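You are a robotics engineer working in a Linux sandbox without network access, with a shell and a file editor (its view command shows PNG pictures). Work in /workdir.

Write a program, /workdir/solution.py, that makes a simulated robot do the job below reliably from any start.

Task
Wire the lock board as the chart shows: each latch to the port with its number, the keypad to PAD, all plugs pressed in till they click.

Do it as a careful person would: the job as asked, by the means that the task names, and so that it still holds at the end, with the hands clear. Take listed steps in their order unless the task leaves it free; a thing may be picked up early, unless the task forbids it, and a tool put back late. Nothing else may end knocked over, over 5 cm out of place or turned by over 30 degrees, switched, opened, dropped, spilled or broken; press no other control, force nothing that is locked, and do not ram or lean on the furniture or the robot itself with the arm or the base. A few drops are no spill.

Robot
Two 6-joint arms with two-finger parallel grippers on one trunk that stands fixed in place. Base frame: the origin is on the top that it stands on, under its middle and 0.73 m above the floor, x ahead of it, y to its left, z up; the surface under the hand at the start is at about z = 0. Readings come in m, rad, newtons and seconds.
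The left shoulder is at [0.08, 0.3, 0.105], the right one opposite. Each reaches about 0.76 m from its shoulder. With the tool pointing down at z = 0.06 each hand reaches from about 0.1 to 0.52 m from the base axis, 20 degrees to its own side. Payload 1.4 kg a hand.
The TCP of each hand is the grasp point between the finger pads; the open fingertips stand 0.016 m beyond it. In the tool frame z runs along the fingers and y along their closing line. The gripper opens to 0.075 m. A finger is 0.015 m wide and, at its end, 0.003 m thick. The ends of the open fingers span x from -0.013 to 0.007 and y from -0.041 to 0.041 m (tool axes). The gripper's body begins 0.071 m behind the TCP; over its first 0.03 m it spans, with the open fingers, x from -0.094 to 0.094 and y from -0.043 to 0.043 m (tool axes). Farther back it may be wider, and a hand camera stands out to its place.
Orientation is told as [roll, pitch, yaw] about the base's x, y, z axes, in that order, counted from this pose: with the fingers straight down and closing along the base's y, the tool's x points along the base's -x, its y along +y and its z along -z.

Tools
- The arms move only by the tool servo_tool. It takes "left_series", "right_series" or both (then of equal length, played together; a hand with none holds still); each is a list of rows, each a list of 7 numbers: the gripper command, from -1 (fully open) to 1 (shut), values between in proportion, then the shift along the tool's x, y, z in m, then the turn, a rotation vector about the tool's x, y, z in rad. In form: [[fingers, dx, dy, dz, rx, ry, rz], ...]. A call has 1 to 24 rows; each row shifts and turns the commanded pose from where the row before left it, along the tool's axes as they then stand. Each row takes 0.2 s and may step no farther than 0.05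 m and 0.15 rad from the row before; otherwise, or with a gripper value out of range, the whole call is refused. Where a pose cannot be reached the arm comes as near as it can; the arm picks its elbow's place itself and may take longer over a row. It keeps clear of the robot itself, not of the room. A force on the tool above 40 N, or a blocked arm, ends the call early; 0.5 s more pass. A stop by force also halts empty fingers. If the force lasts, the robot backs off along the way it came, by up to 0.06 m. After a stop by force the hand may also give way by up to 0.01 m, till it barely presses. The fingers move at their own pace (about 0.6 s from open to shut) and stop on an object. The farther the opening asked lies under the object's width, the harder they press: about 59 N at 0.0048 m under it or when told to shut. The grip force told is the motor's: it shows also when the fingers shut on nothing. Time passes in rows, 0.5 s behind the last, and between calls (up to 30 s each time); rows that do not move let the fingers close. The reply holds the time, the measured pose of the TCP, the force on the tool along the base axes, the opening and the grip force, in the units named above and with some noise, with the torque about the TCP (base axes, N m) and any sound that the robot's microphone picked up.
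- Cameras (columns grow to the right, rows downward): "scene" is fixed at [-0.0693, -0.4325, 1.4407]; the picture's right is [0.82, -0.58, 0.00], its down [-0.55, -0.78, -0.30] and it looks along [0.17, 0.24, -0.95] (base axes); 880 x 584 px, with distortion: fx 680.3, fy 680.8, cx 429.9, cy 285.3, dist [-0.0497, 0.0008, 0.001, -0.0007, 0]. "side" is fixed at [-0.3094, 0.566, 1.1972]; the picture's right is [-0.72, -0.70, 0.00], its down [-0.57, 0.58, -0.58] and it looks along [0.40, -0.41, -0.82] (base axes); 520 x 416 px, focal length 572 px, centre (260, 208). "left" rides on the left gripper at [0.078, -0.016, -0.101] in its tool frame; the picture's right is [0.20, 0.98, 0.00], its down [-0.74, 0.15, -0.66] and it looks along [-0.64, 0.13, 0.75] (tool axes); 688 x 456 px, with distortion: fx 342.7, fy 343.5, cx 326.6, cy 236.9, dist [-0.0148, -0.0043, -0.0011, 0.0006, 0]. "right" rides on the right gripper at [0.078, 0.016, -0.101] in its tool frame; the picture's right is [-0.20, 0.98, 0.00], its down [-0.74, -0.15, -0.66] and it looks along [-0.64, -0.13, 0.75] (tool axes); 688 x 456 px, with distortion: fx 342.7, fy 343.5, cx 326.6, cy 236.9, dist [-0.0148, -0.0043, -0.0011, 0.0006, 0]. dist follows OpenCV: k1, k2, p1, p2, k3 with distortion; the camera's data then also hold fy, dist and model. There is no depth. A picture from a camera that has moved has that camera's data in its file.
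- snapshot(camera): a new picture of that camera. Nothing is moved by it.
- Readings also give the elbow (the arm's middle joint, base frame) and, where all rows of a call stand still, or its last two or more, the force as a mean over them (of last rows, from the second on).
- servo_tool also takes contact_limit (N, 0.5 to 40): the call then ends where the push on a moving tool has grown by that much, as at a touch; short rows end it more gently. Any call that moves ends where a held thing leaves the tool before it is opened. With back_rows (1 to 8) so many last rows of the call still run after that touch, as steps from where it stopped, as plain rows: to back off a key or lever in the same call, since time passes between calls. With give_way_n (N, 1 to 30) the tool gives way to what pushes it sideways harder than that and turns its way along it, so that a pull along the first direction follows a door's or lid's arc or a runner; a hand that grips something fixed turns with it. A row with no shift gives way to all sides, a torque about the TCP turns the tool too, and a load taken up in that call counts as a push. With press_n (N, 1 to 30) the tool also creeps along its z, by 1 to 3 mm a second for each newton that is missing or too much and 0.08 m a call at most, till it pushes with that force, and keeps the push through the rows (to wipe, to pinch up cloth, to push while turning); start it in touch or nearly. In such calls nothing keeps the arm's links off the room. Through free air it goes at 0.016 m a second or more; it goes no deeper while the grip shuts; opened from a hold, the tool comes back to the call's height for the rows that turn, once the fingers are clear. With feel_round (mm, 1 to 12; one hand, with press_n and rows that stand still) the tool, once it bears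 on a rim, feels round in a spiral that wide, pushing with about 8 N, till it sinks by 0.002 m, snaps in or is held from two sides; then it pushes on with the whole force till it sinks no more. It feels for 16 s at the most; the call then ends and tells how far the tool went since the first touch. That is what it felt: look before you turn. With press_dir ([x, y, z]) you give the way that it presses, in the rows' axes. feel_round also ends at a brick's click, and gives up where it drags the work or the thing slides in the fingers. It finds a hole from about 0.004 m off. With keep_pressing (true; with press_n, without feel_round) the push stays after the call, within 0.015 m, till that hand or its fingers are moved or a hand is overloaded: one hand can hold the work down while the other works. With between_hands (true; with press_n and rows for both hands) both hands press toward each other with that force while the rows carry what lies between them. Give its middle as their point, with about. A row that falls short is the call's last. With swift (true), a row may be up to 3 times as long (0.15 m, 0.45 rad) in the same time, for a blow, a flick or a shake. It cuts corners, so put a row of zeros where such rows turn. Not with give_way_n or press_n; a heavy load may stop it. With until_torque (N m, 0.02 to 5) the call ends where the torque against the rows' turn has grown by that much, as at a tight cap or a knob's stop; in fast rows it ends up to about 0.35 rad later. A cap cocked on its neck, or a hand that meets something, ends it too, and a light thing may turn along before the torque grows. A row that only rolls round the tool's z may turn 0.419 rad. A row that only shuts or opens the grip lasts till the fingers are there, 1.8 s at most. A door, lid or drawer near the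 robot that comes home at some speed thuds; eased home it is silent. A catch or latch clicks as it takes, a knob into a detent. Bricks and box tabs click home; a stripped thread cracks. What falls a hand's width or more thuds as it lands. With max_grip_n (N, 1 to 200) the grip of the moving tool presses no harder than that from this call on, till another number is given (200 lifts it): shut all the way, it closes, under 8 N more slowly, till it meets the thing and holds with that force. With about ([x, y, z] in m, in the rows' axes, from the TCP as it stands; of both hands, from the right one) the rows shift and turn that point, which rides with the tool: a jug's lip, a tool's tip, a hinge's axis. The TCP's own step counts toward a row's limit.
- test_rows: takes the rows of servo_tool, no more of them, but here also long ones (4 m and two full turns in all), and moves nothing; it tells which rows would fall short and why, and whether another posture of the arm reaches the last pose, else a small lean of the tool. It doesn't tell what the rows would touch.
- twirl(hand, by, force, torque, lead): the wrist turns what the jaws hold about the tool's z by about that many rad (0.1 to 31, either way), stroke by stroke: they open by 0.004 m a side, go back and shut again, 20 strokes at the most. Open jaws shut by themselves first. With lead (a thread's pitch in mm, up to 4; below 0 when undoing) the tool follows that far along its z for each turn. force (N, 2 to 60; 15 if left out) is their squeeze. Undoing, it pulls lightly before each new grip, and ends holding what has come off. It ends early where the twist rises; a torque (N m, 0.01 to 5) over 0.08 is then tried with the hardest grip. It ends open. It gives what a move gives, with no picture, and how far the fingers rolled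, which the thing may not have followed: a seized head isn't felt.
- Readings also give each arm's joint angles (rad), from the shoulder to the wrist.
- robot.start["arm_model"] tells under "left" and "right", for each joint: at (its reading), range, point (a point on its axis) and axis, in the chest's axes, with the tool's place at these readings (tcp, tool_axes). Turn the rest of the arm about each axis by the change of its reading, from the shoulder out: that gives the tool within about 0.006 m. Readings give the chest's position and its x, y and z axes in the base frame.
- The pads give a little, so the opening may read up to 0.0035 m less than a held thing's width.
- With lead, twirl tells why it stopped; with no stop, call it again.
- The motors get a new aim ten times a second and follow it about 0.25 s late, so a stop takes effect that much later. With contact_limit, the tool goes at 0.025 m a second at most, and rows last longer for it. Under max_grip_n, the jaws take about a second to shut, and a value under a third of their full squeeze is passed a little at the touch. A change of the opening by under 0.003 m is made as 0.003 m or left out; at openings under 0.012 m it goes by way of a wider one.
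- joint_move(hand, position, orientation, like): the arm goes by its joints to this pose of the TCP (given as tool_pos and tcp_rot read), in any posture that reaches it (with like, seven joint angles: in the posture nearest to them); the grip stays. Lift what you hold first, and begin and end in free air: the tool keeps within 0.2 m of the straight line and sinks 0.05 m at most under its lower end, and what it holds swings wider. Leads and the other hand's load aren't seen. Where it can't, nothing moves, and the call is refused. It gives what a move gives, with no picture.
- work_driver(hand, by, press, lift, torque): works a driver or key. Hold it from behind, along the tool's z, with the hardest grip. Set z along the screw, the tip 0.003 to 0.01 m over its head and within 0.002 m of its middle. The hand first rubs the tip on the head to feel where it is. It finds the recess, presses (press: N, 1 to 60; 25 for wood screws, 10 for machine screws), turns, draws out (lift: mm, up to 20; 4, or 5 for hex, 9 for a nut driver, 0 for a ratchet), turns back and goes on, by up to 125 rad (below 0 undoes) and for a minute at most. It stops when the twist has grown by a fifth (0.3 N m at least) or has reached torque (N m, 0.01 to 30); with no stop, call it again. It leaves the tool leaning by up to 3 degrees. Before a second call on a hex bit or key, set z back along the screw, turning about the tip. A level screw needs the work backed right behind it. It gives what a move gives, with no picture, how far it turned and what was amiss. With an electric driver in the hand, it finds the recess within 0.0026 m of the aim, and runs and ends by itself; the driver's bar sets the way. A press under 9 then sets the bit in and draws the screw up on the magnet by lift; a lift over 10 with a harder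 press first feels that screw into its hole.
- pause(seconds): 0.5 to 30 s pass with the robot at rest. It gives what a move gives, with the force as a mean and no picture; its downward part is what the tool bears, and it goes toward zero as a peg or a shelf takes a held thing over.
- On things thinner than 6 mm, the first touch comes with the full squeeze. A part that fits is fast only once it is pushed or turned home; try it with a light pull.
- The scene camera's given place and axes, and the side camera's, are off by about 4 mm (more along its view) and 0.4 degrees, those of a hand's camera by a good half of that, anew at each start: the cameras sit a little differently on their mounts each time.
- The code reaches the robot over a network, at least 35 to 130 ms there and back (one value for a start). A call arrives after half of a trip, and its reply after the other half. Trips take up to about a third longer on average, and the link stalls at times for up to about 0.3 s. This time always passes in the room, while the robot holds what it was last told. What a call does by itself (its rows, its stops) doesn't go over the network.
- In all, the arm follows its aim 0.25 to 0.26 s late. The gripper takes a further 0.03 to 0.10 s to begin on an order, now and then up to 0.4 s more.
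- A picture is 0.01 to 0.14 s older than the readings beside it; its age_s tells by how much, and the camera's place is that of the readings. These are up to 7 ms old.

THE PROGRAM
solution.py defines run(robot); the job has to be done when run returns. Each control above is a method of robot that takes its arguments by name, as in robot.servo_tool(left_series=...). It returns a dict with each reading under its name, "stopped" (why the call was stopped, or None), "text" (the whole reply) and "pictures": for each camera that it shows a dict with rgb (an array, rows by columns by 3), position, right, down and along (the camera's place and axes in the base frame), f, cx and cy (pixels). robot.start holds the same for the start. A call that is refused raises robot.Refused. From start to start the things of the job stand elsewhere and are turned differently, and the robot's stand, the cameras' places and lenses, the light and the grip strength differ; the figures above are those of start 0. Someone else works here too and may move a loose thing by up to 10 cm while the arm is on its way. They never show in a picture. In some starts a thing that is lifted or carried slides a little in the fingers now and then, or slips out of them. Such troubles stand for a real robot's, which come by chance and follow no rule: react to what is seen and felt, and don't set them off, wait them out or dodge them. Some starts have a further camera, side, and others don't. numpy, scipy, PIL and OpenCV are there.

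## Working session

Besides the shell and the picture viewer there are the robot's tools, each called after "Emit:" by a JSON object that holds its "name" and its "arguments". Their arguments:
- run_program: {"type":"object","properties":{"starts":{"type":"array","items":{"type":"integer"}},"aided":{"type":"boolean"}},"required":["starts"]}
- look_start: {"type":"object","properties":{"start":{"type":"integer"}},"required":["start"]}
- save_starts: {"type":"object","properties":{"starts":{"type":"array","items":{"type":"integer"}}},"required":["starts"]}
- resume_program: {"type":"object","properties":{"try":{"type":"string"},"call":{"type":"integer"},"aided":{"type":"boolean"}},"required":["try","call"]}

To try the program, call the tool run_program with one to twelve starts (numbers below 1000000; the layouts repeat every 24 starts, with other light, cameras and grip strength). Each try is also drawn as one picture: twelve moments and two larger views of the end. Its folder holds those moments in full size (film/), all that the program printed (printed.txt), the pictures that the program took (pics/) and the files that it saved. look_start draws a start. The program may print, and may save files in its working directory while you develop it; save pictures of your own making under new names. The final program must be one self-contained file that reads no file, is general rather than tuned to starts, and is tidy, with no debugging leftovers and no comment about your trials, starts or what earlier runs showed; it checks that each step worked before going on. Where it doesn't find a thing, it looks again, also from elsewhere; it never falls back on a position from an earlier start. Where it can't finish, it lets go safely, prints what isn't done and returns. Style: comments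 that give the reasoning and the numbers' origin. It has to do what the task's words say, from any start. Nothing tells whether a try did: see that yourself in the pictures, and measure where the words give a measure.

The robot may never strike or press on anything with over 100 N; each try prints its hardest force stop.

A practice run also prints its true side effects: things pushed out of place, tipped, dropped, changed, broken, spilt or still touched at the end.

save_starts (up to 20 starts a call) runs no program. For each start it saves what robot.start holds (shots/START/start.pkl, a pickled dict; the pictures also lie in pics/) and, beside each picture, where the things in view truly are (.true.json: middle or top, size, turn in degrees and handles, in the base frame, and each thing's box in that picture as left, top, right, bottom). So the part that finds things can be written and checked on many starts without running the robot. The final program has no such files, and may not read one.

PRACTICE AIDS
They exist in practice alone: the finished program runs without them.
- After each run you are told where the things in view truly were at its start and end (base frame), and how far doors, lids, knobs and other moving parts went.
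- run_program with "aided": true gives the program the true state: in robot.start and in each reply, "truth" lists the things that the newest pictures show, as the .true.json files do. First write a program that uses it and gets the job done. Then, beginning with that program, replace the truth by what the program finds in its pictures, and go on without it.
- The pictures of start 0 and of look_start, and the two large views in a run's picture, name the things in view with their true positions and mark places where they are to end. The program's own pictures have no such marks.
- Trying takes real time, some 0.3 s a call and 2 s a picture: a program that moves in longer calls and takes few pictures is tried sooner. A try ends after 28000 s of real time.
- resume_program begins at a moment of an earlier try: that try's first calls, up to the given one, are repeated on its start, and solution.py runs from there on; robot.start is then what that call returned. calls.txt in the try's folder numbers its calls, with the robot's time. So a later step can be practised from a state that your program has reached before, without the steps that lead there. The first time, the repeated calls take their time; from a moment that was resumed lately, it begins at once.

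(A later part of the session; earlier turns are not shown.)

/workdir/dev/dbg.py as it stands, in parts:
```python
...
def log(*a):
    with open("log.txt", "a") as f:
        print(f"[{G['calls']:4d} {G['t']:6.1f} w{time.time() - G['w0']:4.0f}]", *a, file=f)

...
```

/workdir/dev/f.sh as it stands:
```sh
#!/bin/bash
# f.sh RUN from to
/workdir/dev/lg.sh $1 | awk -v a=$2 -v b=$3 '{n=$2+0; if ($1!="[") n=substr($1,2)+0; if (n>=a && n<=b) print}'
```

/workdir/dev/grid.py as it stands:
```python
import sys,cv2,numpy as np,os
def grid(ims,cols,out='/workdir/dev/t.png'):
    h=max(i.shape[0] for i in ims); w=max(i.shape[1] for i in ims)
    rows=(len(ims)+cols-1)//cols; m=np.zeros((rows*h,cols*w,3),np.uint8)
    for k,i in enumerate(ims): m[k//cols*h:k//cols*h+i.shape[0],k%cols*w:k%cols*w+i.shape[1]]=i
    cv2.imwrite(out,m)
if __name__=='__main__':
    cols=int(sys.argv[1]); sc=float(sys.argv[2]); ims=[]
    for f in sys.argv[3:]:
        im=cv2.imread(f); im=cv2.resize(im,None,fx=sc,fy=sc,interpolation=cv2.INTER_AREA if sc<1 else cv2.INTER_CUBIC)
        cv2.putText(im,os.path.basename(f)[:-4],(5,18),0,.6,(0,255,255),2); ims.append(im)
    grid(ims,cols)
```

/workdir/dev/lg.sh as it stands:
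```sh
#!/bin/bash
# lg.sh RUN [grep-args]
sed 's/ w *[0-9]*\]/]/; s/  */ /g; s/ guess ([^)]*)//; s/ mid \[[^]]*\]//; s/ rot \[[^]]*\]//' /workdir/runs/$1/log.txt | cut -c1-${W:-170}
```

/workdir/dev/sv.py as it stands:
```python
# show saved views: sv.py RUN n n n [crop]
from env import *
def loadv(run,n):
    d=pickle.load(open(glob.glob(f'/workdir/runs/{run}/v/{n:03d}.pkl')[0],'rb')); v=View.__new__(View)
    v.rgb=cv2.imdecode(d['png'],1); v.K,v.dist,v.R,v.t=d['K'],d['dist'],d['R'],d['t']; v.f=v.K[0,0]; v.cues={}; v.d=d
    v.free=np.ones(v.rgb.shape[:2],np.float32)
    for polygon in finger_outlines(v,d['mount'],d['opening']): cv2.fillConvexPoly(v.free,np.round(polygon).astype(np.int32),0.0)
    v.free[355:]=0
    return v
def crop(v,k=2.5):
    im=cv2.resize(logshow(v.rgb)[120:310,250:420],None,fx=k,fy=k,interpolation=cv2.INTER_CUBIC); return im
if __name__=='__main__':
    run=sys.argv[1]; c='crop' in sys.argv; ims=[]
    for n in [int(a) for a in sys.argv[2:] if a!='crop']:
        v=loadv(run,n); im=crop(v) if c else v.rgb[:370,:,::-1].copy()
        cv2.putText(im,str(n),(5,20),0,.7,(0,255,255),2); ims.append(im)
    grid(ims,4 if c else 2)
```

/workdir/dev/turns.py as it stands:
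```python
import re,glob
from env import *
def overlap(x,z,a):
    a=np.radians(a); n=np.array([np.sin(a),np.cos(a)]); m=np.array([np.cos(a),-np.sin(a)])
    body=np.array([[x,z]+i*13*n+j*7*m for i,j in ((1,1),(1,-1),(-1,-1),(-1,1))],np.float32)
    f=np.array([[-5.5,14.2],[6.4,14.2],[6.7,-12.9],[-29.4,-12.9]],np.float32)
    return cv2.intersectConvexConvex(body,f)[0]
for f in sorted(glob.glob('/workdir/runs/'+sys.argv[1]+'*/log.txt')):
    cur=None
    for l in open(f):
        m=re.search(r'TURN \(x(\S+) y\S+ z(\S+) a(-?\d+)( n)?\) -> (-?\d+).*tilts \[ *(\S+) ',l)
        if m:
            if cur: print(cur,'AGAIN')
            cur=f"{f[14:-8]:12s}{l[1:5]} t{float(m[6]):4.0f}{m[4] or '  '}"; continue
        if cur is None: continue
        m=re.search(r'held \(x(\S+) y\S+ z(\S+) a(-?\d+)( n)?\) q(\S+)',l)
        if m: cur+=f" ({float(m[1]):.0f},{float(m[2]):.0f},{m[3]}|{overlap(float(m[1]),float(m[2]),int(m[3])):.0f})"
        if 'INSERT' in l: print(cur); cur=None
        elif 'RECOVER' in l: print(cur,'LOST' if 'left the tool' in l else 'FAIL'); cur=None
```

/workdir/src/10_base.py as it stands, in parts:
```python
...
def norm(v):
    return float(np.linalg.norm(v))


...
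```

View /workdir/runs/036_start42/film.png

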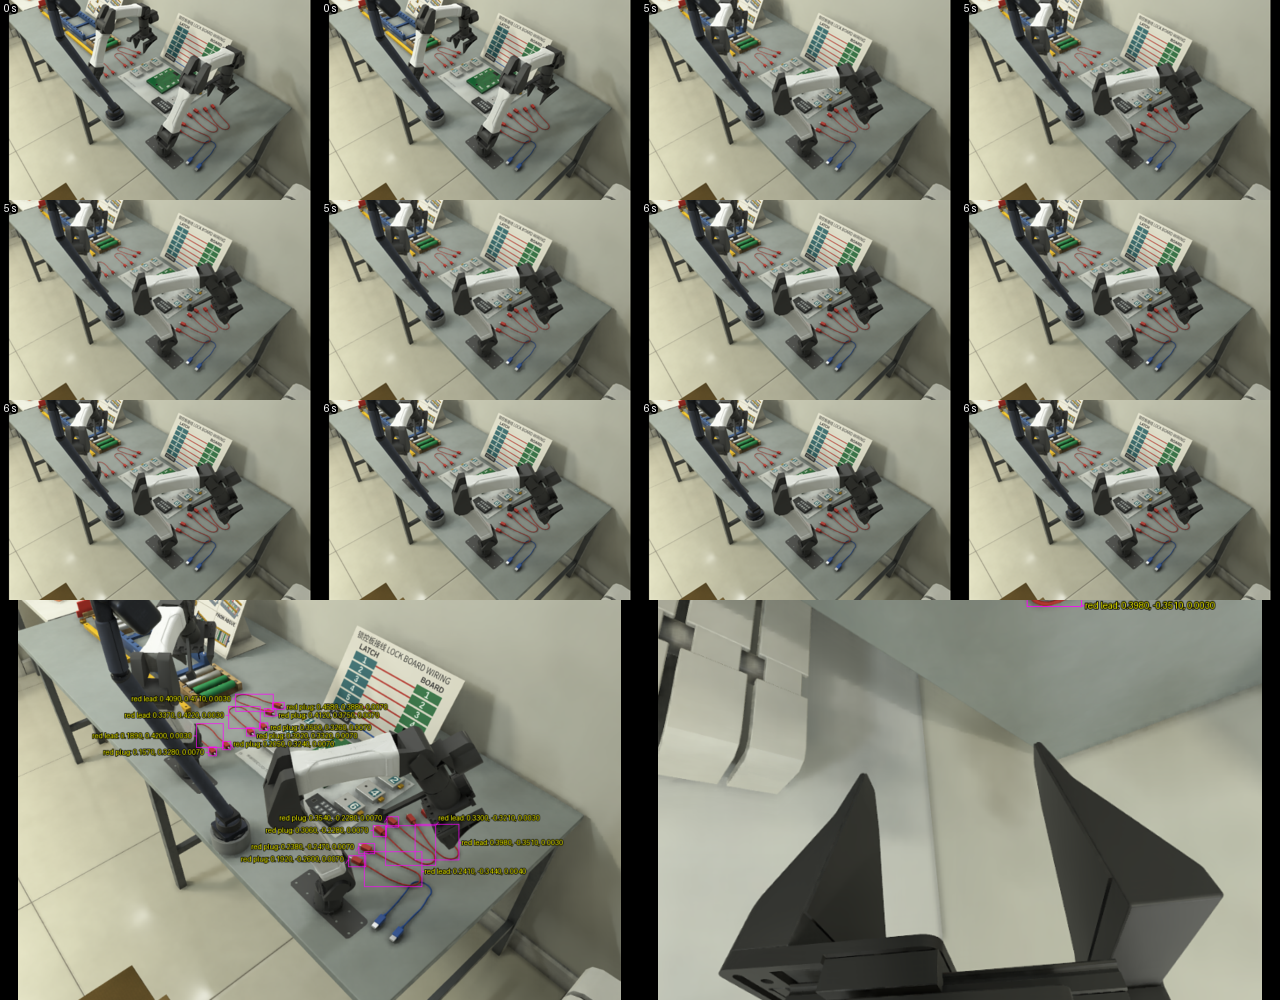

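Emit:
{"name": "save_starts", "arguments": {"starts": [100,101,102,103,104,105,106,107,108,109,110,111,112,113,114,115,116,117,118,119]}}

```text
shots/100: start.pkl, pics/000_scene.true.json, pics/000_right.true.json, pics/000_left.true.json, pics/000_side.true.json
shots/101: start.pkl, pics/000_scene.true.json, pics/000_right.true.json, pics/000_left.true.json, pics/000_side.true.json
shots/102: start.pkl, pics/000_scene.true.json, pics/000_right.true.json, pics/000_left.true.json, pics/000_side.true.json
shots/103: start.pkl, pics/000_scene.true.json, pics/000_right.true.json, pics/000_left.true.json, pics/000_side.true.json
shots/104: start.pkl, pics/000_scene.true.json, pics/000_right.true.json, pics/000_left.true.json, pics/000_side.true.json
shots/105: start.pkl, pics/000_scene.true.json, pics/000_right.true.json, pics/000_left.true.json, pics/000_side.true.json
shots/106: start.pkl, pics/000_scene.true.json, pics/000_right.true.json, pics/000_left.true.json, pics/000_side.true.json
shots/107: start.pkl, pics/000_scene.true.json, pics/000_right.true.json, pics/000_left.true.json, pics/000_side.true.json
shots/108: start.pkl, pics/000_scene.true.json, pics/000_right.true.json, pics/000_left.true.json, pics/000_side.true.json
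shots/109: start.pkl, pics/000_scene.true.json, pics/000_right.true.json, pics/000_left.true.json, pics/000_side.true.json
shots/110: start.pkl, pics/000_scene.true.json, pics/000_right.true.json, pics/000_left.true.json, pics/000_side.true.json
shots/111: start.pkl, pics/000_scene.true.json, pics/000_right.true.json, pics/000_left.true.json, pics/000_side.true.json
shots/112: start.pkl, pics/000_scene.true.json, pics/000_right.true.json, pics/000_left.true.json, pics/000_side.true.json
shots/113: start.pkl, pics/000_scene.true.json, pics/000_right.true.json, pics/000_left.true.json, pics/000_side.true.json
shots/114: start.pkl, pics/000_scene.true.json, pics/000_right.true.json, pics/000_left.true.json, pics/000_side.true.json
shots/115: start.pkl, pics/000_scene.true.json, pics/000_right.true.json, pics/000_left.true.json, pics/000_side.true.json
shots/116: start.pkl, pics/000_scene.true.json, pics/000_right.true.json, pics/000_left.true.json, pics/000_side.true.json
shots/117: start.pkl, pics/000_scene.true.json, pics/000_right.true.json, pics/000_left.true.json, pics/000_side.true.json
shots/118: start.pkl, pics/000_scene.true.json, pics/000_right.true.json, pics/000_left.true.json, pics/000_side.true.json
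shots/119: start.pkl, pics/000_scene.true.json, pics/000_right.true.json, pics/000_left.true.json, pics/000_side.true.json
```

```bash
cd /workdir/dev; python3 turns.py 036 | cut -c1-220; cd ..; W=165 dev/f.sh 036_start24 314 341 | grep -v "plugs\|trace"
```

```text
036_start24   21 t -23   (3,6,59|230) (4,5,59|224) (2,11,61|186) (-4,13,31|157) (-7,13,9|143)
036_start24  111 t -34   (3,8,85|215) (1,10,71|198) (-1,12,53|169) (-3,14,44|145) (-9,14,16|109)
036_start24  159 t -41   (2,10,92|183) (-0,12,61|166) (-1,12,49|178) (-3,14,39|139) (-10,17,27|44)
036_start24  198 t -22   (3,10,73|201) (0,11,60|186) (-4,14,42|134) (-8,14,21|103)
036_start24  237 t -33   (3,9,81|205) (2,10,72|202) (-1,11,51|201) (-4,12,41|171) (-6,14,33|117) (-10,14,24|77)
036_start24  282 t -24   (4,10,73|189) (1,13,52|171) (-1,14,40|153) (-4,15,28|125)
036_start24  323 t -26 n (4,8,80|200) (7,5,79|171) (3,10,69|199) (3,10,69|196) (1,11,56|190) (9,2,71|140) (2,16,41|127) (-9,18,35|32) LOST
036_start24  357 t -23 n (3,8,77|207) (2,10,59|205) (-1,12,51|176) (-5,15,42|98) LOST
036_start24  390 t -25 n (3,6,74|233) (2,6,74|236) (1,8,57|248) (-2,10,49|207) (-7,13,43|118) (-10,15,35|66)
036_start24  449 t -22   (2,10,70|194) (-1,12,53|174) (-3,13,40|156) (-5,14,33|129) (-8,15,22|100)
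036_start24  497 t -33   (6,9,83|166) (5,11,63|172) (2,14,50|142) (0,16,36|125) (-1,17,32|118) (-1,16,29|125)
036_start24  548 t -20   (-2,11,47|202) (-4,13,41|156) (-7,14,28|107)
036_start24  590 t -25 n (4,7,76|217) (3,8,75|216) (3,9,65|219) (-1,13,40|180) (-5,14,29|126)
036_start24  643 t -42   (2,10,91|172) (-0,13,67|145) (-0,14,46|147) (-2,16,39|105) (-9,19,25|36)
036_start24  693 t  24   (-6,8,-77|225) (-3,16,-64|92) (-4,11,-40|197) (-3,11,-19|214) (-5,9,-61|217) (-2,12,-23|191) (-0,7,-15|258) (-3,4,-13|309) (-4,-1,17|349) (-1,5,-25|286) (-0,5,-30|273) (6,3,6|173) LOST
036_start24  748 t  12   (-3,13,-65|148) (-2,13,-60|141) (1,15,-37|114) (8,13,5|84) (13,10,25|34)
036_start24  796 t  14 n (-6,14,-66|135) (-6,14,-66|135) (-3,17,-39|114) (7,15,-2|71) (12,12,13|37) AGAIN
036_start24  819 t -40 n (12,12,13|36) (19,5,34|0)
[ 314 450.9] v96 right [-139.9 -211.4 152. ] f180 t-14 r0 marks 17 d[-0.1 0.2 -0.2] 
[ 314 450.9] END r[ -80.6 -236. 7.3] hd-125 tl90 y0.0 q0.91
[ 314 450.9] best of 1: 11.7 r[ -80.6 -236. 7.3] hd-125 tl90 y0.0 q0.91 right [ -79.6 -234.4 18. ] f-125 t-5 r-0
[ 316 456.8] v97 right [ -82.7 -235.6 72.4] f-124 t-5 r-0 marks 13 d[-0.2 1.1 0.1] 
[ 316 456.8] track r[ -82. -236. 9.] hd-120 tl88 y1.0 q0.86 
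[ 316 456.8] grasp 9.0 [ -80.3 -232.8 19.3] f-120 t3 r-1 (x3.0 y0.0 z10.5 a85) 0.023
[ 318 458.4] v98 right [ -79.3 -231.3 37.3] f-120 t3 r-1 marks 11 d[-0.6 0.3 -0.8] 
[ 318 458.4] track r[ -81.8 -235.5 8.3] hd-120 tl86 y1.0 q0.87 
[ 319 459.9] settled off [ 1. -0.8 0.2]
[ 323 463.7] v99 right [ -79. -232.9 67.5] f-120 t4 r-1 marks 12 d[ 1.1 1.7 -0.6] 
[ 323 463.7] held (x3.4 y-0.0 z9.4 a78 n) q0.92 span 14.0 tip [ -91.6 -255.4 55.2] 
[ 323 463.7] cp source [ -80.6 -236. 7.3]
[ 323 463.7] TURN (x3.4 y-0.0 z9.4 a78 n) -> 15 at [ -80.5 -202. 18. ] way [0. 1. 0.] tilts [-26. -10.]
[ 326 470.4] v100 right [ -85.5 -224.9 53.1] f90 t-26 r-1 marks 5 d[0.1 0.7 0.5] 
[ 326 470.4] held (x4.4 y0.2 z8.2 a80 n) q0.47 span 14.0 tip [ -85.4 -206.8 30.8] 
[ 326 470.4] held (x7.3 y0.7 z5.3 a79 n) q0.49 span 14.0 tip [ -84.8 -203.1 32. ] 
[ 327 471.9] settled off [-0.4 -0.2 -1.5]
[ 328 473.8] bear [0. 4. 0.] aim [ -80.5 -194.8 18.2] got [ -81.7 -191.9 17.2] F [ 1.4 -2.8 -1.4]
[ 330 474.8] v101 right [ -83.1 -215.9 57.3] f90 t-24 r-0 marks 7 d[0.6 0.3 0.1] 
[ 330 474.8] held (x3.1 y0.0 z9.7 a69 n) q0.55 span 13.9 tip [ -83.3 -201.7 31.5] 
[ 330 474.8] held (x3.0 y0.0 z9.9 a69 n) q0.66 span 13.9 tip [ -83.3 -201.7 31.4] 
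[ 331 476.4] settled off [ 0.1 0.5 -0.3]
[ 332 477.8] bear [0. 5.4 0. ] aim [ -80.5 -195.4 13.6] got [ -82.7 -194. 11.4] F [ 0.7 -1.2 -2.1]
[ 334 478.7] v102 right [ -83.6 -209.2 56.2] f91 t-22 r-0 marks 8 d[0.4 0.1 0.4] 
[ 334 478.7] held (x0.9 y-0.0 z11.4 a56 n) q0.56 span 13.9 tip [ -83.9 -200.4 27.1] 
[ 334 478.7] held (x9.4 y0.8 z2.5 a71 n) q0.50 span 13.9 tip [ -83.2 -184.9 35.9] 
[ 335 480.4] settled off [ 0.7 0.2 -0.2]
[ 336 482.3] bear [0. 6. 0.] aim [ -80.5 -193.4 14.9] got [ -80.9 -184.2 15.8] F [ 2.2 -0.6 0.2]
[ 338 483.2] v103 right [ -83.1 -197.7 61.7] f91 t-16 r-0 marks 10 d[0.3 0.4 0.1] 
[ 338 483.2] held (x2.4 y-0.1 z16.1 a41 n) q0.30 span 13.9 tip [ -83.5 -190.6 25.6] 
[ 338 483.2] held (x-8.7 y-0.0 z18.3 a35 n) q0.61 span 13.9 tip [ -83.2 -204.1 25.7] 
[ 339 484.9] settled off [ 0.2 0.6 -0.5]
[ 340 486.4] !! servo_tool heard None stopped stopped in row 4 (right hand): the held thing left the tool; the commanded pose is now the measured one
[ 341 487.2] RECOVER <run_path>.Setback: the right arm was stopped: stopped in row 4 (right hand): the held thing left the tool; the commanded pose is now the measur
```

```bash
cd /workdir; W=165 dev/f.sh 036_start24 357 374 | grep -v "plugs\|trace\|settled"; W=165 dev/f.sh 036_start24 693 731 | grep -v "plugs\|trace\|settled\| v[0-9]"; cd dev; python3 sv.py 036_start24 100 101 102 103 109 110 111 112 crop
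```

```text
[ 357 510.5] v108 right [ -70.9 -240.8 68.5] f152 t6 r16 marks 6 d[ 0.6 -0.7 -0.3] 
[ 357 510.5] held (x3.3 y-0.1 z8.6 a75 n) q0.75 span 14.1 tip [ -92.3 -225.8 57.3] 
[ 357 510.5] cp source [ -74.8 -237.6 10.2]
[ 357 510.5] TURN (x3.3 y-0.1 z8.6 a75 n) -> 25 at [ -35.5 -202. 18. ] way [0. 1. 0.] tilts [-22.9 -20. ]
[ 359 513.9] v109 right [ -36.8 -223.3 54. ] f90 t-23 r-1 marks 0 d[0. 0. 0.] 
[ 359 513.9] held (x3.4 y-0.0 z8.5 a77 n) q0.84 span 14.0 tip [ -37.2 -205.9 31.7] 
[ 361 517.2] bear [0. 4. 0.] aim [ -35.5 -196.7 14.9] got [ -36.6 -193.8 15.2] F [-2.7 -3. -1.4]
[ 363 518.2] v110 right [ -38.7 -213.2 54.7] f90 t-22 r-1 marks 0 d[0. 0. 0.] 
[ 363 518.2] held (x1.8 y0.1 z10.3 a59 n) q0.85 span 14.0 tip [ -39. -202.3 26.7] 
[ 365 521.0] bear [0. 3.9 0. ] aim [ -35.5 -195.5 13.9] got [ -37.5 -195.2 12.3] F [-4.1 -4.7 -2.1]
[ 367 521.9] v111 right [ -38.7 -208.4 56.3] f90 t-22 r-1 marks 3 d[ 0.7 0.2 -0.1] 
[ 367 521.9] held (x-0.9 y0.0 z12.3 a51 n) q0.90 span 14.0 tip [ -39.2 -202.9 26.1] 
[ 369 524.8] bear [0. 5.1 0. ] aim [ -35.5 -197.1 12.4] got [ -37. -191.6 14.6] F [-0.9 -2.1 -1. ]
[ 371 525.8] v112 right [ -38.5 -199.8 62.7] f90 t-20 r-0 marks 5 d[ 0.2 -0. 0.1] 
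[ 371 525.8] held (x-5.2 y0.1 z15.2 a42 n) q0.80 span 13.9 tip [ -38.6 -201.8 29.8] 
[ 373 528.9] !! servo_tool heard None stopped stopped in row 4 (right hand): the held thing left the tool; the commanded pose is now the measured one
[ 374 529.7] RECOVER <run_path>.Setback: the right arm was stopped: stopped in row 4 (right hand): the held thing left the tool; the commanded pose is now the measur
[ 693 953.5] held (x-5.7 y-0.2 z7.4 a-76) q0.90 span 15.0 tip [ 38.9 243.4 46.9] 
[ 693 953.5] cp source [ 34.5 224. 11.7]
[ 693 953.5] TURN (x-5.7 y-0.2 z7.4 a-76) -> 25 at [ -0.5 202. 18. ] way [-0.3 -0.9 0. ] tilts [ 23.6 -30. ]
[ 696 960.9] held (x-6.4 y-0.2 z8.4 a-77) q0.85 span 15.1 tip [ 0.5 201.2 30.3] 
[ 700 965.4] bear [-1.4 -3.8 0. ] aim [ -2.9 195.3 16. ] got [ -6.5 193.9 16.9] F [-1.3 6.4 -0.6]
[ 702 966.4] held (x-2.7 y-0.2 z16.3 a-64) q0.40 span 14.8 tip [ -2.2 203.9 23.6] 
[ 702 966.4] held (x-3.5 y0.1 z11.1 a-40) q0.61 span 14.8 tip [ -0.1 208.6 23.7] 
[ 706 971.4] bear [-0.7 -1.8 0. ] aim [ -3.6 193.6 15.7] got [ -6.7 182.9 16.2] F [-1.3 0.8 -0.5]
[ 708 972.4] held (x-3.4 y-0.0 z10.8 a-19) q0.30 span 15.0 tip [ -3.3 191. 29.4] 
[ 708 972.4] held (x-5.2 y0.0 z9.1 a-61) q0.66 span 15.0 tip [ -8.3 177.9 41.7] 
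[ 711 976.7] bear [-2.5 -6.8 0. ] aim [ -3.3 194.2 15.9] got [ -9.4 184.5 14.7] F [ 0.4 3.3 -1.8]
[ 713 977.7] held (x-1.9 y0.1 z12.1 a-23) q0.50 span 14.8 tip [ -3. 203.7 23.5] 
[ 713 977.7] held (x-0.5 y0.0 z7.1 a-15) q0.87 span 14.8 tip [ -1.9 206.6 28.6] 
[ 717 982.5] bear [-1.4 -3.9 0. ] aim [ -2.9 195.5 13.5] got [-11.2 178.5 13.7] F [-2.1 -0.7 -2. ]
[ 719 983.5] held (x-3.4 y0.1 z3.6 a-13) q0.33 span 14.8 tip [-11.5 178.7 36.4] 
[ 719 983.5] held (x-4.3 y-0.1 z-1.3 a17) q0.36 span 14.8 tip [ -7.3 189.5 38.1] 
[ 722 986.1] held (x-1.4 y0.1 z4.6 a-25) q0.45 span 14.8 tip [ -4.7 174.7 63.1] 
[ 722 986.1] held (x-0.5 y0.0 z4.9 a-30) q0.63 span 14.8 tip [ -4.7 174.1 64. ] 
[ 725 991.4] bear [-2.9 -7.9 0. ] aim [ -2.3 197. 14.1] got [ -8.4 185. 11.1] F [ 4.6 1.3 -0.7]
[ 727 992.4] held (x6.3 y-0.1 z3.3 a6) q0.63 span 14.8 tip [ -2. 203. 28.7] 
[ 730 996.8] !! servo_tool heard None stopped stopped in row 4 (left hand): the held thing left the tool; the commanded pose is now the measured one
[ 731 997.5] RECOVER <run_path>.Setback: the left arm was stopped: stopped in row 4 (left hand): the held thing left the tool; the commanded pose is now the measured
```

View /workdir/dev/t.png

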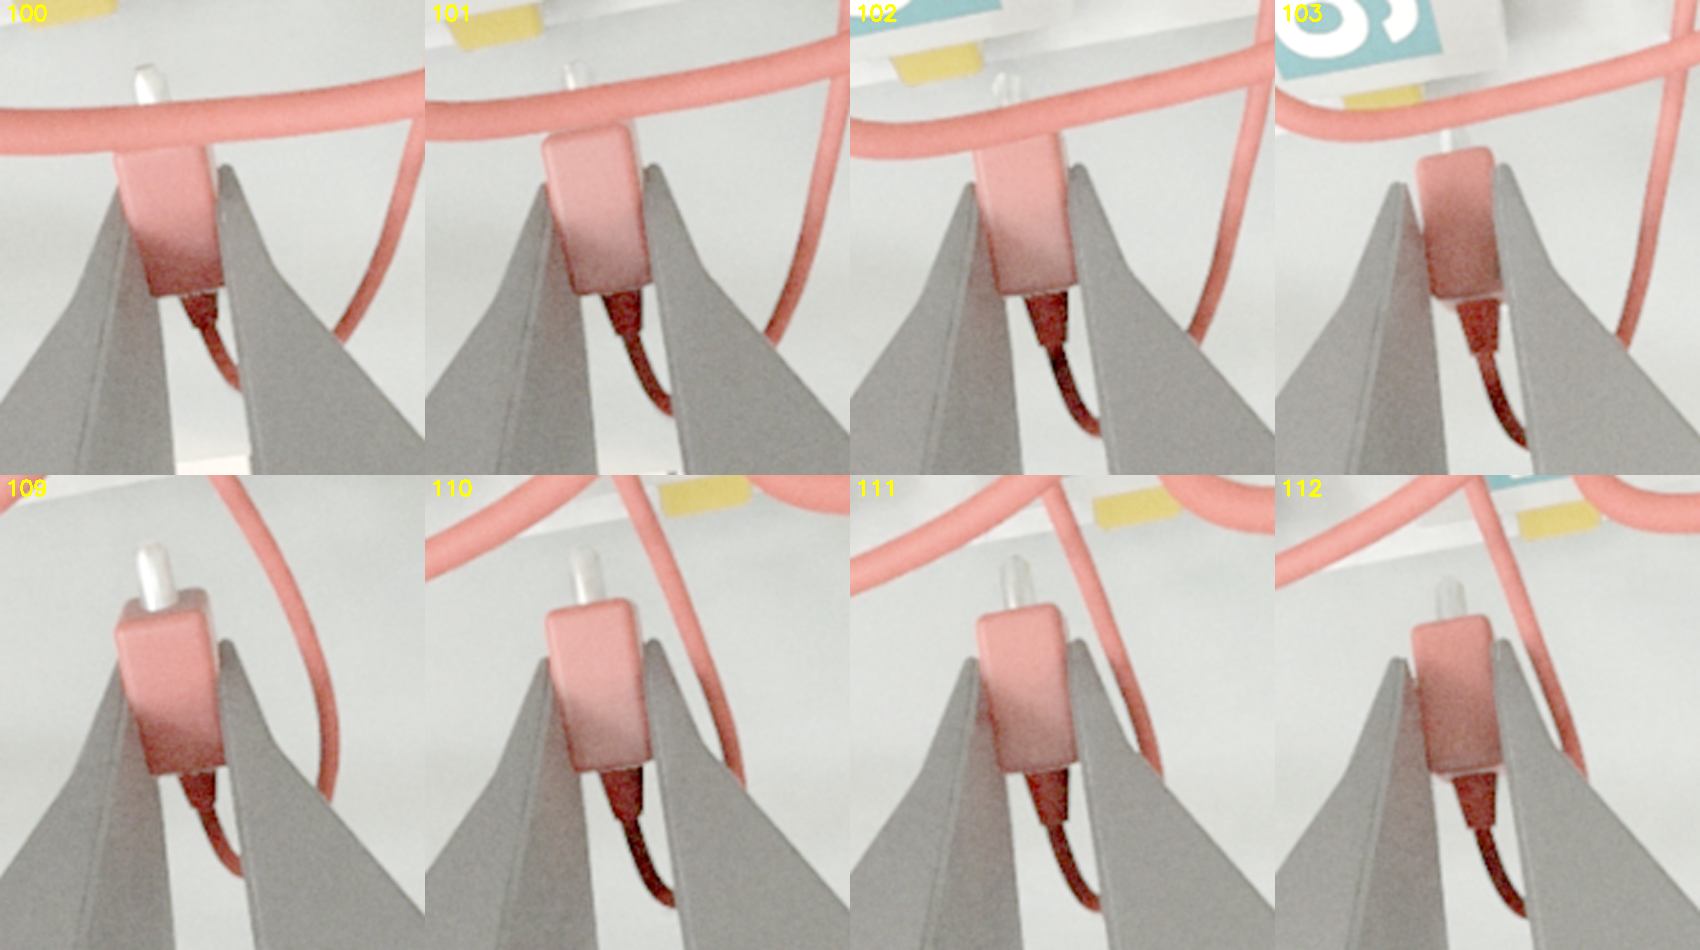

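```bash
cd /workdir/dev; cat > steps.py <<'E'
import re,glob,sys
from env import *
from turns import overlap
rows=[]
for f in sorted(sum([glob.glob('/workdir/runs/'+a+'*/log.txt') for a in sys.argv[2:]],[])):
    on=False
    for l in open(f):
        if 'TURN' in l: on=True; prev=None; pend=None; k=0; tgt=int(re.search(r'-> (-?\d+)',l)[1]); continue
        if 'INSERT' in l or 'RECOVER' in l: on=False
        if not on: continue
        m=re.search(r'bear \[(.*?)\] aim \[(.*?)\] got \[(.*?)\] F \[(.*?)\]',l)
        if m: pend=[np.array(g.split(),float) for g in m.groups()]; continue
        m=re.search(r'  v\d+ (\w+).* t(-?\d+) r',l)
        if m: tilt=int(m[2])
        m=re.search(r'held \(x(\S+) y\S+ z(\S+) a(-?\d+)( n)?\) q(\S+) guess \(x\S+ y\S+ z\S+ a(-?\d+)',l)
        if m:
            cur=(float(m[1]),float(m[2]),int(m[3]),float(m[5]),tilt)
            if pend is not None and prev and min(cur[3],prev[3])>0.7:
                F=norm(pend[0]); w=pend[0]/F; aim=(3*int(m[6])-prev[2])/2; s=np.sign(prev[2]-tgt)
                rows.append((s,k,F,prev[2],prev[2]+prev[4],s*(prev[2]-aim),s*(prev[2]-cur[2]),(pend[2]-pend[1])@w,(pend[2]-pend[1])[2],s*(prev[0]-cur[0]),cur[1]-prev[1],overlap(*prev[:3]),-pend[3]@w))
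            if pend is not None: k+=1
            pend=None; prev=cur
R=np.array(rows); np.set_printoptions(precision=1)
print('sense k F angle world asked done over dz_hand dx dz overlap Fread')
P=R[R[:,0]>0]
for lo,hi in ((45,70),(35,45),(25,35),(15,25),(0,15)):
    S=P[(P[:,4]>=lo)&(P[:,4]<hi)]; print(lo,hi,len(S),S.mean(0),'\n      sd',S.std(0))
P=R[R[:,0]<0]
for lo,hi in ((45,70),(30,45),(0,30)):
    S=P[(-P[:,4]>=lo)&(-P[:,4]<hi)]; print('neg',lo,hi,len(S),S.mean(0),'\n      sd',S.std(0))
P=R[(R[:,0]>0)&(R[:,4]<30)]
print(P[np.argsort(P[:,11])][:28])
E
sed -i 's/^for f in sorted(glob/for f in [] if __name__!="__main__" else sorted(glob/' turns.py; python3 steps.py x 035 036
```

```text
sense k F angle world asked done over dz_hand dx dz overlap Fread
45 70 26 [  1.    0.1   4.2  78.3  50.7  20.7  16.2   0.1  -2.9   2.1   2.3 182.9   3.7] 
      sd [ 0.   0.3  0.6  8.3  2.6  2.8  8.2  2.   2.2  1.5  1.3 46.7  1.3]
35 45 18 [  1.    1.1   5.1  62.7  39.4  20.5  19.4   2.3  -3.2   3.4   2.1 177.9   2.6] 
      sd [ 0.   0.4  0.9  5.6  2.8  3.   8.6  2.6  2.2  1.3  1.3 54.3  3.1]
25 35 20 [  1.    1.8   5.4  53.5  28.7  18.1  14.5   0.9  -2.9   2.8   1.5 175.2   2.5] 
      sd [ 0.   0.9  1.6  9.3  2.9  4.8  7.2  2.5  2.2  1.1  0.8 41.3  3.2]
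15 25 26 [  1.    2.2   5.3  43.2  19.8  16.5  14.4   1.9  -2.7   3.8   1.1 148.3   2.8] 
      sd [ 0.   0.7  1.4  7.   2.8  3.4  7.3  3.2  1.7  1.7  0.9 40.6  3.7]
0 15 9 [  1.    2.8   4.3  34.9  12.1  10.8   8.4  -0.3  -1.6   1.9   0.6 120.1   1.4] 
      sd [ 0.   0.8  1.4  3.6  1.4  3.2  4.5  3.5  1.2  1.3  0.7 28.7  1.8]
neg 45 70 9 [ -1.    0.4   5.1 -68.7 -51.4  22.2   8.9  -1.1   0.3   1.    0.8 155.5   5.7] 
      sd [ 0.   0.7  1.8  8.2  2.2  1.4  9.4  3.6  2.8  1.1  0.9 13.2  1.7]
neg 30 45 3 [ -1.    1.    5.3 -46.  -38.3  21.5  17.   -1.4  -3.4   2.5  -0.9 158.5   3.8] 
      sd [ 0.   0.8  1.1 13.   5.4  1.4 11.4  3.3  1.1  0.9  3.9 36.3  1.7]
neg 0 30 9 [ -1.    2.4   4.9 -25.8 -17.3  20.8  21.1   1.5  -0.5   4.   -1.7 121.5   0.5] 
      sd [ 0.   0.8  1.8 18.   7.8  1.6  9.9  4.2  1.6  1.6  1.3 20.   2.1]
[[  1.    1.    3.4  39.   19.   13.5  22.    3.7  -2.1   5.7   1.4  16.3   2.6]
 [  1.    2.    2.8  29.   12.   13.5  16.    1.5  -2.7   4.    2.3  69.8  -0.4]
 [  1.    2.    2.8  41.   10.   16.5  11.   -5.9  -1.2   2.1   0.6  79.1   0.9]
 [  1.    3.    5.5  45.   18.   19.5  22.    1.9  -3.2   5.3   0.3  91.9  -1.4]
 [  1.    1.    3.6  71.   27.   24.   30.    0.   -2.1   4.1   2.8 101.7   0.8]
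 [  1.    2.    3.6  43.   16.   18.   17.   -2.   -1.7   3.9   1.2 104.   -0.7]
 [  1.    3.    5.5  39.   19.   13.5  14.    6.2  -1.8   6.4   2.7 105.5  -2.4]
 [  1.    2.    5.2  43.   23.   18.   14.    2.8  -3.1   5.5   1.5 109.8   3.6]
 [  1.    4.    6.8  33.   13.    7.5   9.    5.5  -1.4   3.9   0.4 117.4   2.6]
 [  1.    4.    9.6  43.   28.   13.5   8.    3.4  -1.5   2.8   1.6 117.7   3.5]
 [  1.    4.    5.5  32.   11.    7.5   3.    0.3  -0.1   0.6  -0.4 118.4   3.7]
 [  1.    3.    4.6  36.   13.   10.5   4.   -2.   -0.2   0.7   0.4 124.8   0.3]
 [  1.    2.    3.1  40.   12.   15.   13.   -2.8  -1.    1.6   0.5 125.   -1.4]
 [  1.    3.    5.8  33.   14.    7.5  11.    4.3  -4.3   2.8   0.7 128.8   4.3]
 [  1.    2.    4.8  55.   24.   15.   10.   -0.5  -4.4   2.4   1.6 130.   -0.7]
 [  1.    2.    4.9  46.   23.   21.   29.    1.1  -1.1   3.4   0.4 132.2   3.1]
 [  1.    2.    5.4  42.   25.   13.5  21.    5.8  -0.8   4.    0.6 133.8   0.6]
 [  1.    2.    4.8  35.   23.   19.5  21.    3.2  -1.3   5.3  -0.1 136.1   3.1]
 [  1.    3.    5.3  39.   19.   13.5  12.    6.9  -1.4   6.6   3.  138.5   1.4]
 [  1.    3.    5.9  44.   22.   19.5  28.    5.7  -3.4   5.8   0.1 145.3  -5.9]
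 [  1.    1.    3.8  67.   28.   21.   21.   -1.8  -2.3   0.    1.  145.4  -1.1]
 [  1.    3.    7.6  34.   15.    9.   13.    7.2  -3.9   4.4  -0.1 146.7   6.5]
 [  1.    2.    3.7  46.   16.   21.    7.   -4.8  -1.9   2.    2.  146.9   1.9]
 [  1.    2.    5.6  42.   25.   13.5  13.    2.9  -2.6   3.2   1.1 149.9  -0.2]
 [  1.    2.    4.6  40.   20.   15.   12.    1.8  -1.1   2.8   1.  152.7   4.2]
 [  1.    2.    5.1  43.   23.   18.   30.    2.9  -7.1   6.4   2.2 154.4   7.3]
 [  1.    3.    4.4  34.   14.    9.    7.    0.   -1.8   1.2   0.5 155.3   2.2]
 [  1.    2.    4.8  40.   22.   15.    7.   -1.7  -2.    2.1   0.7 155.8   7.5]]
```

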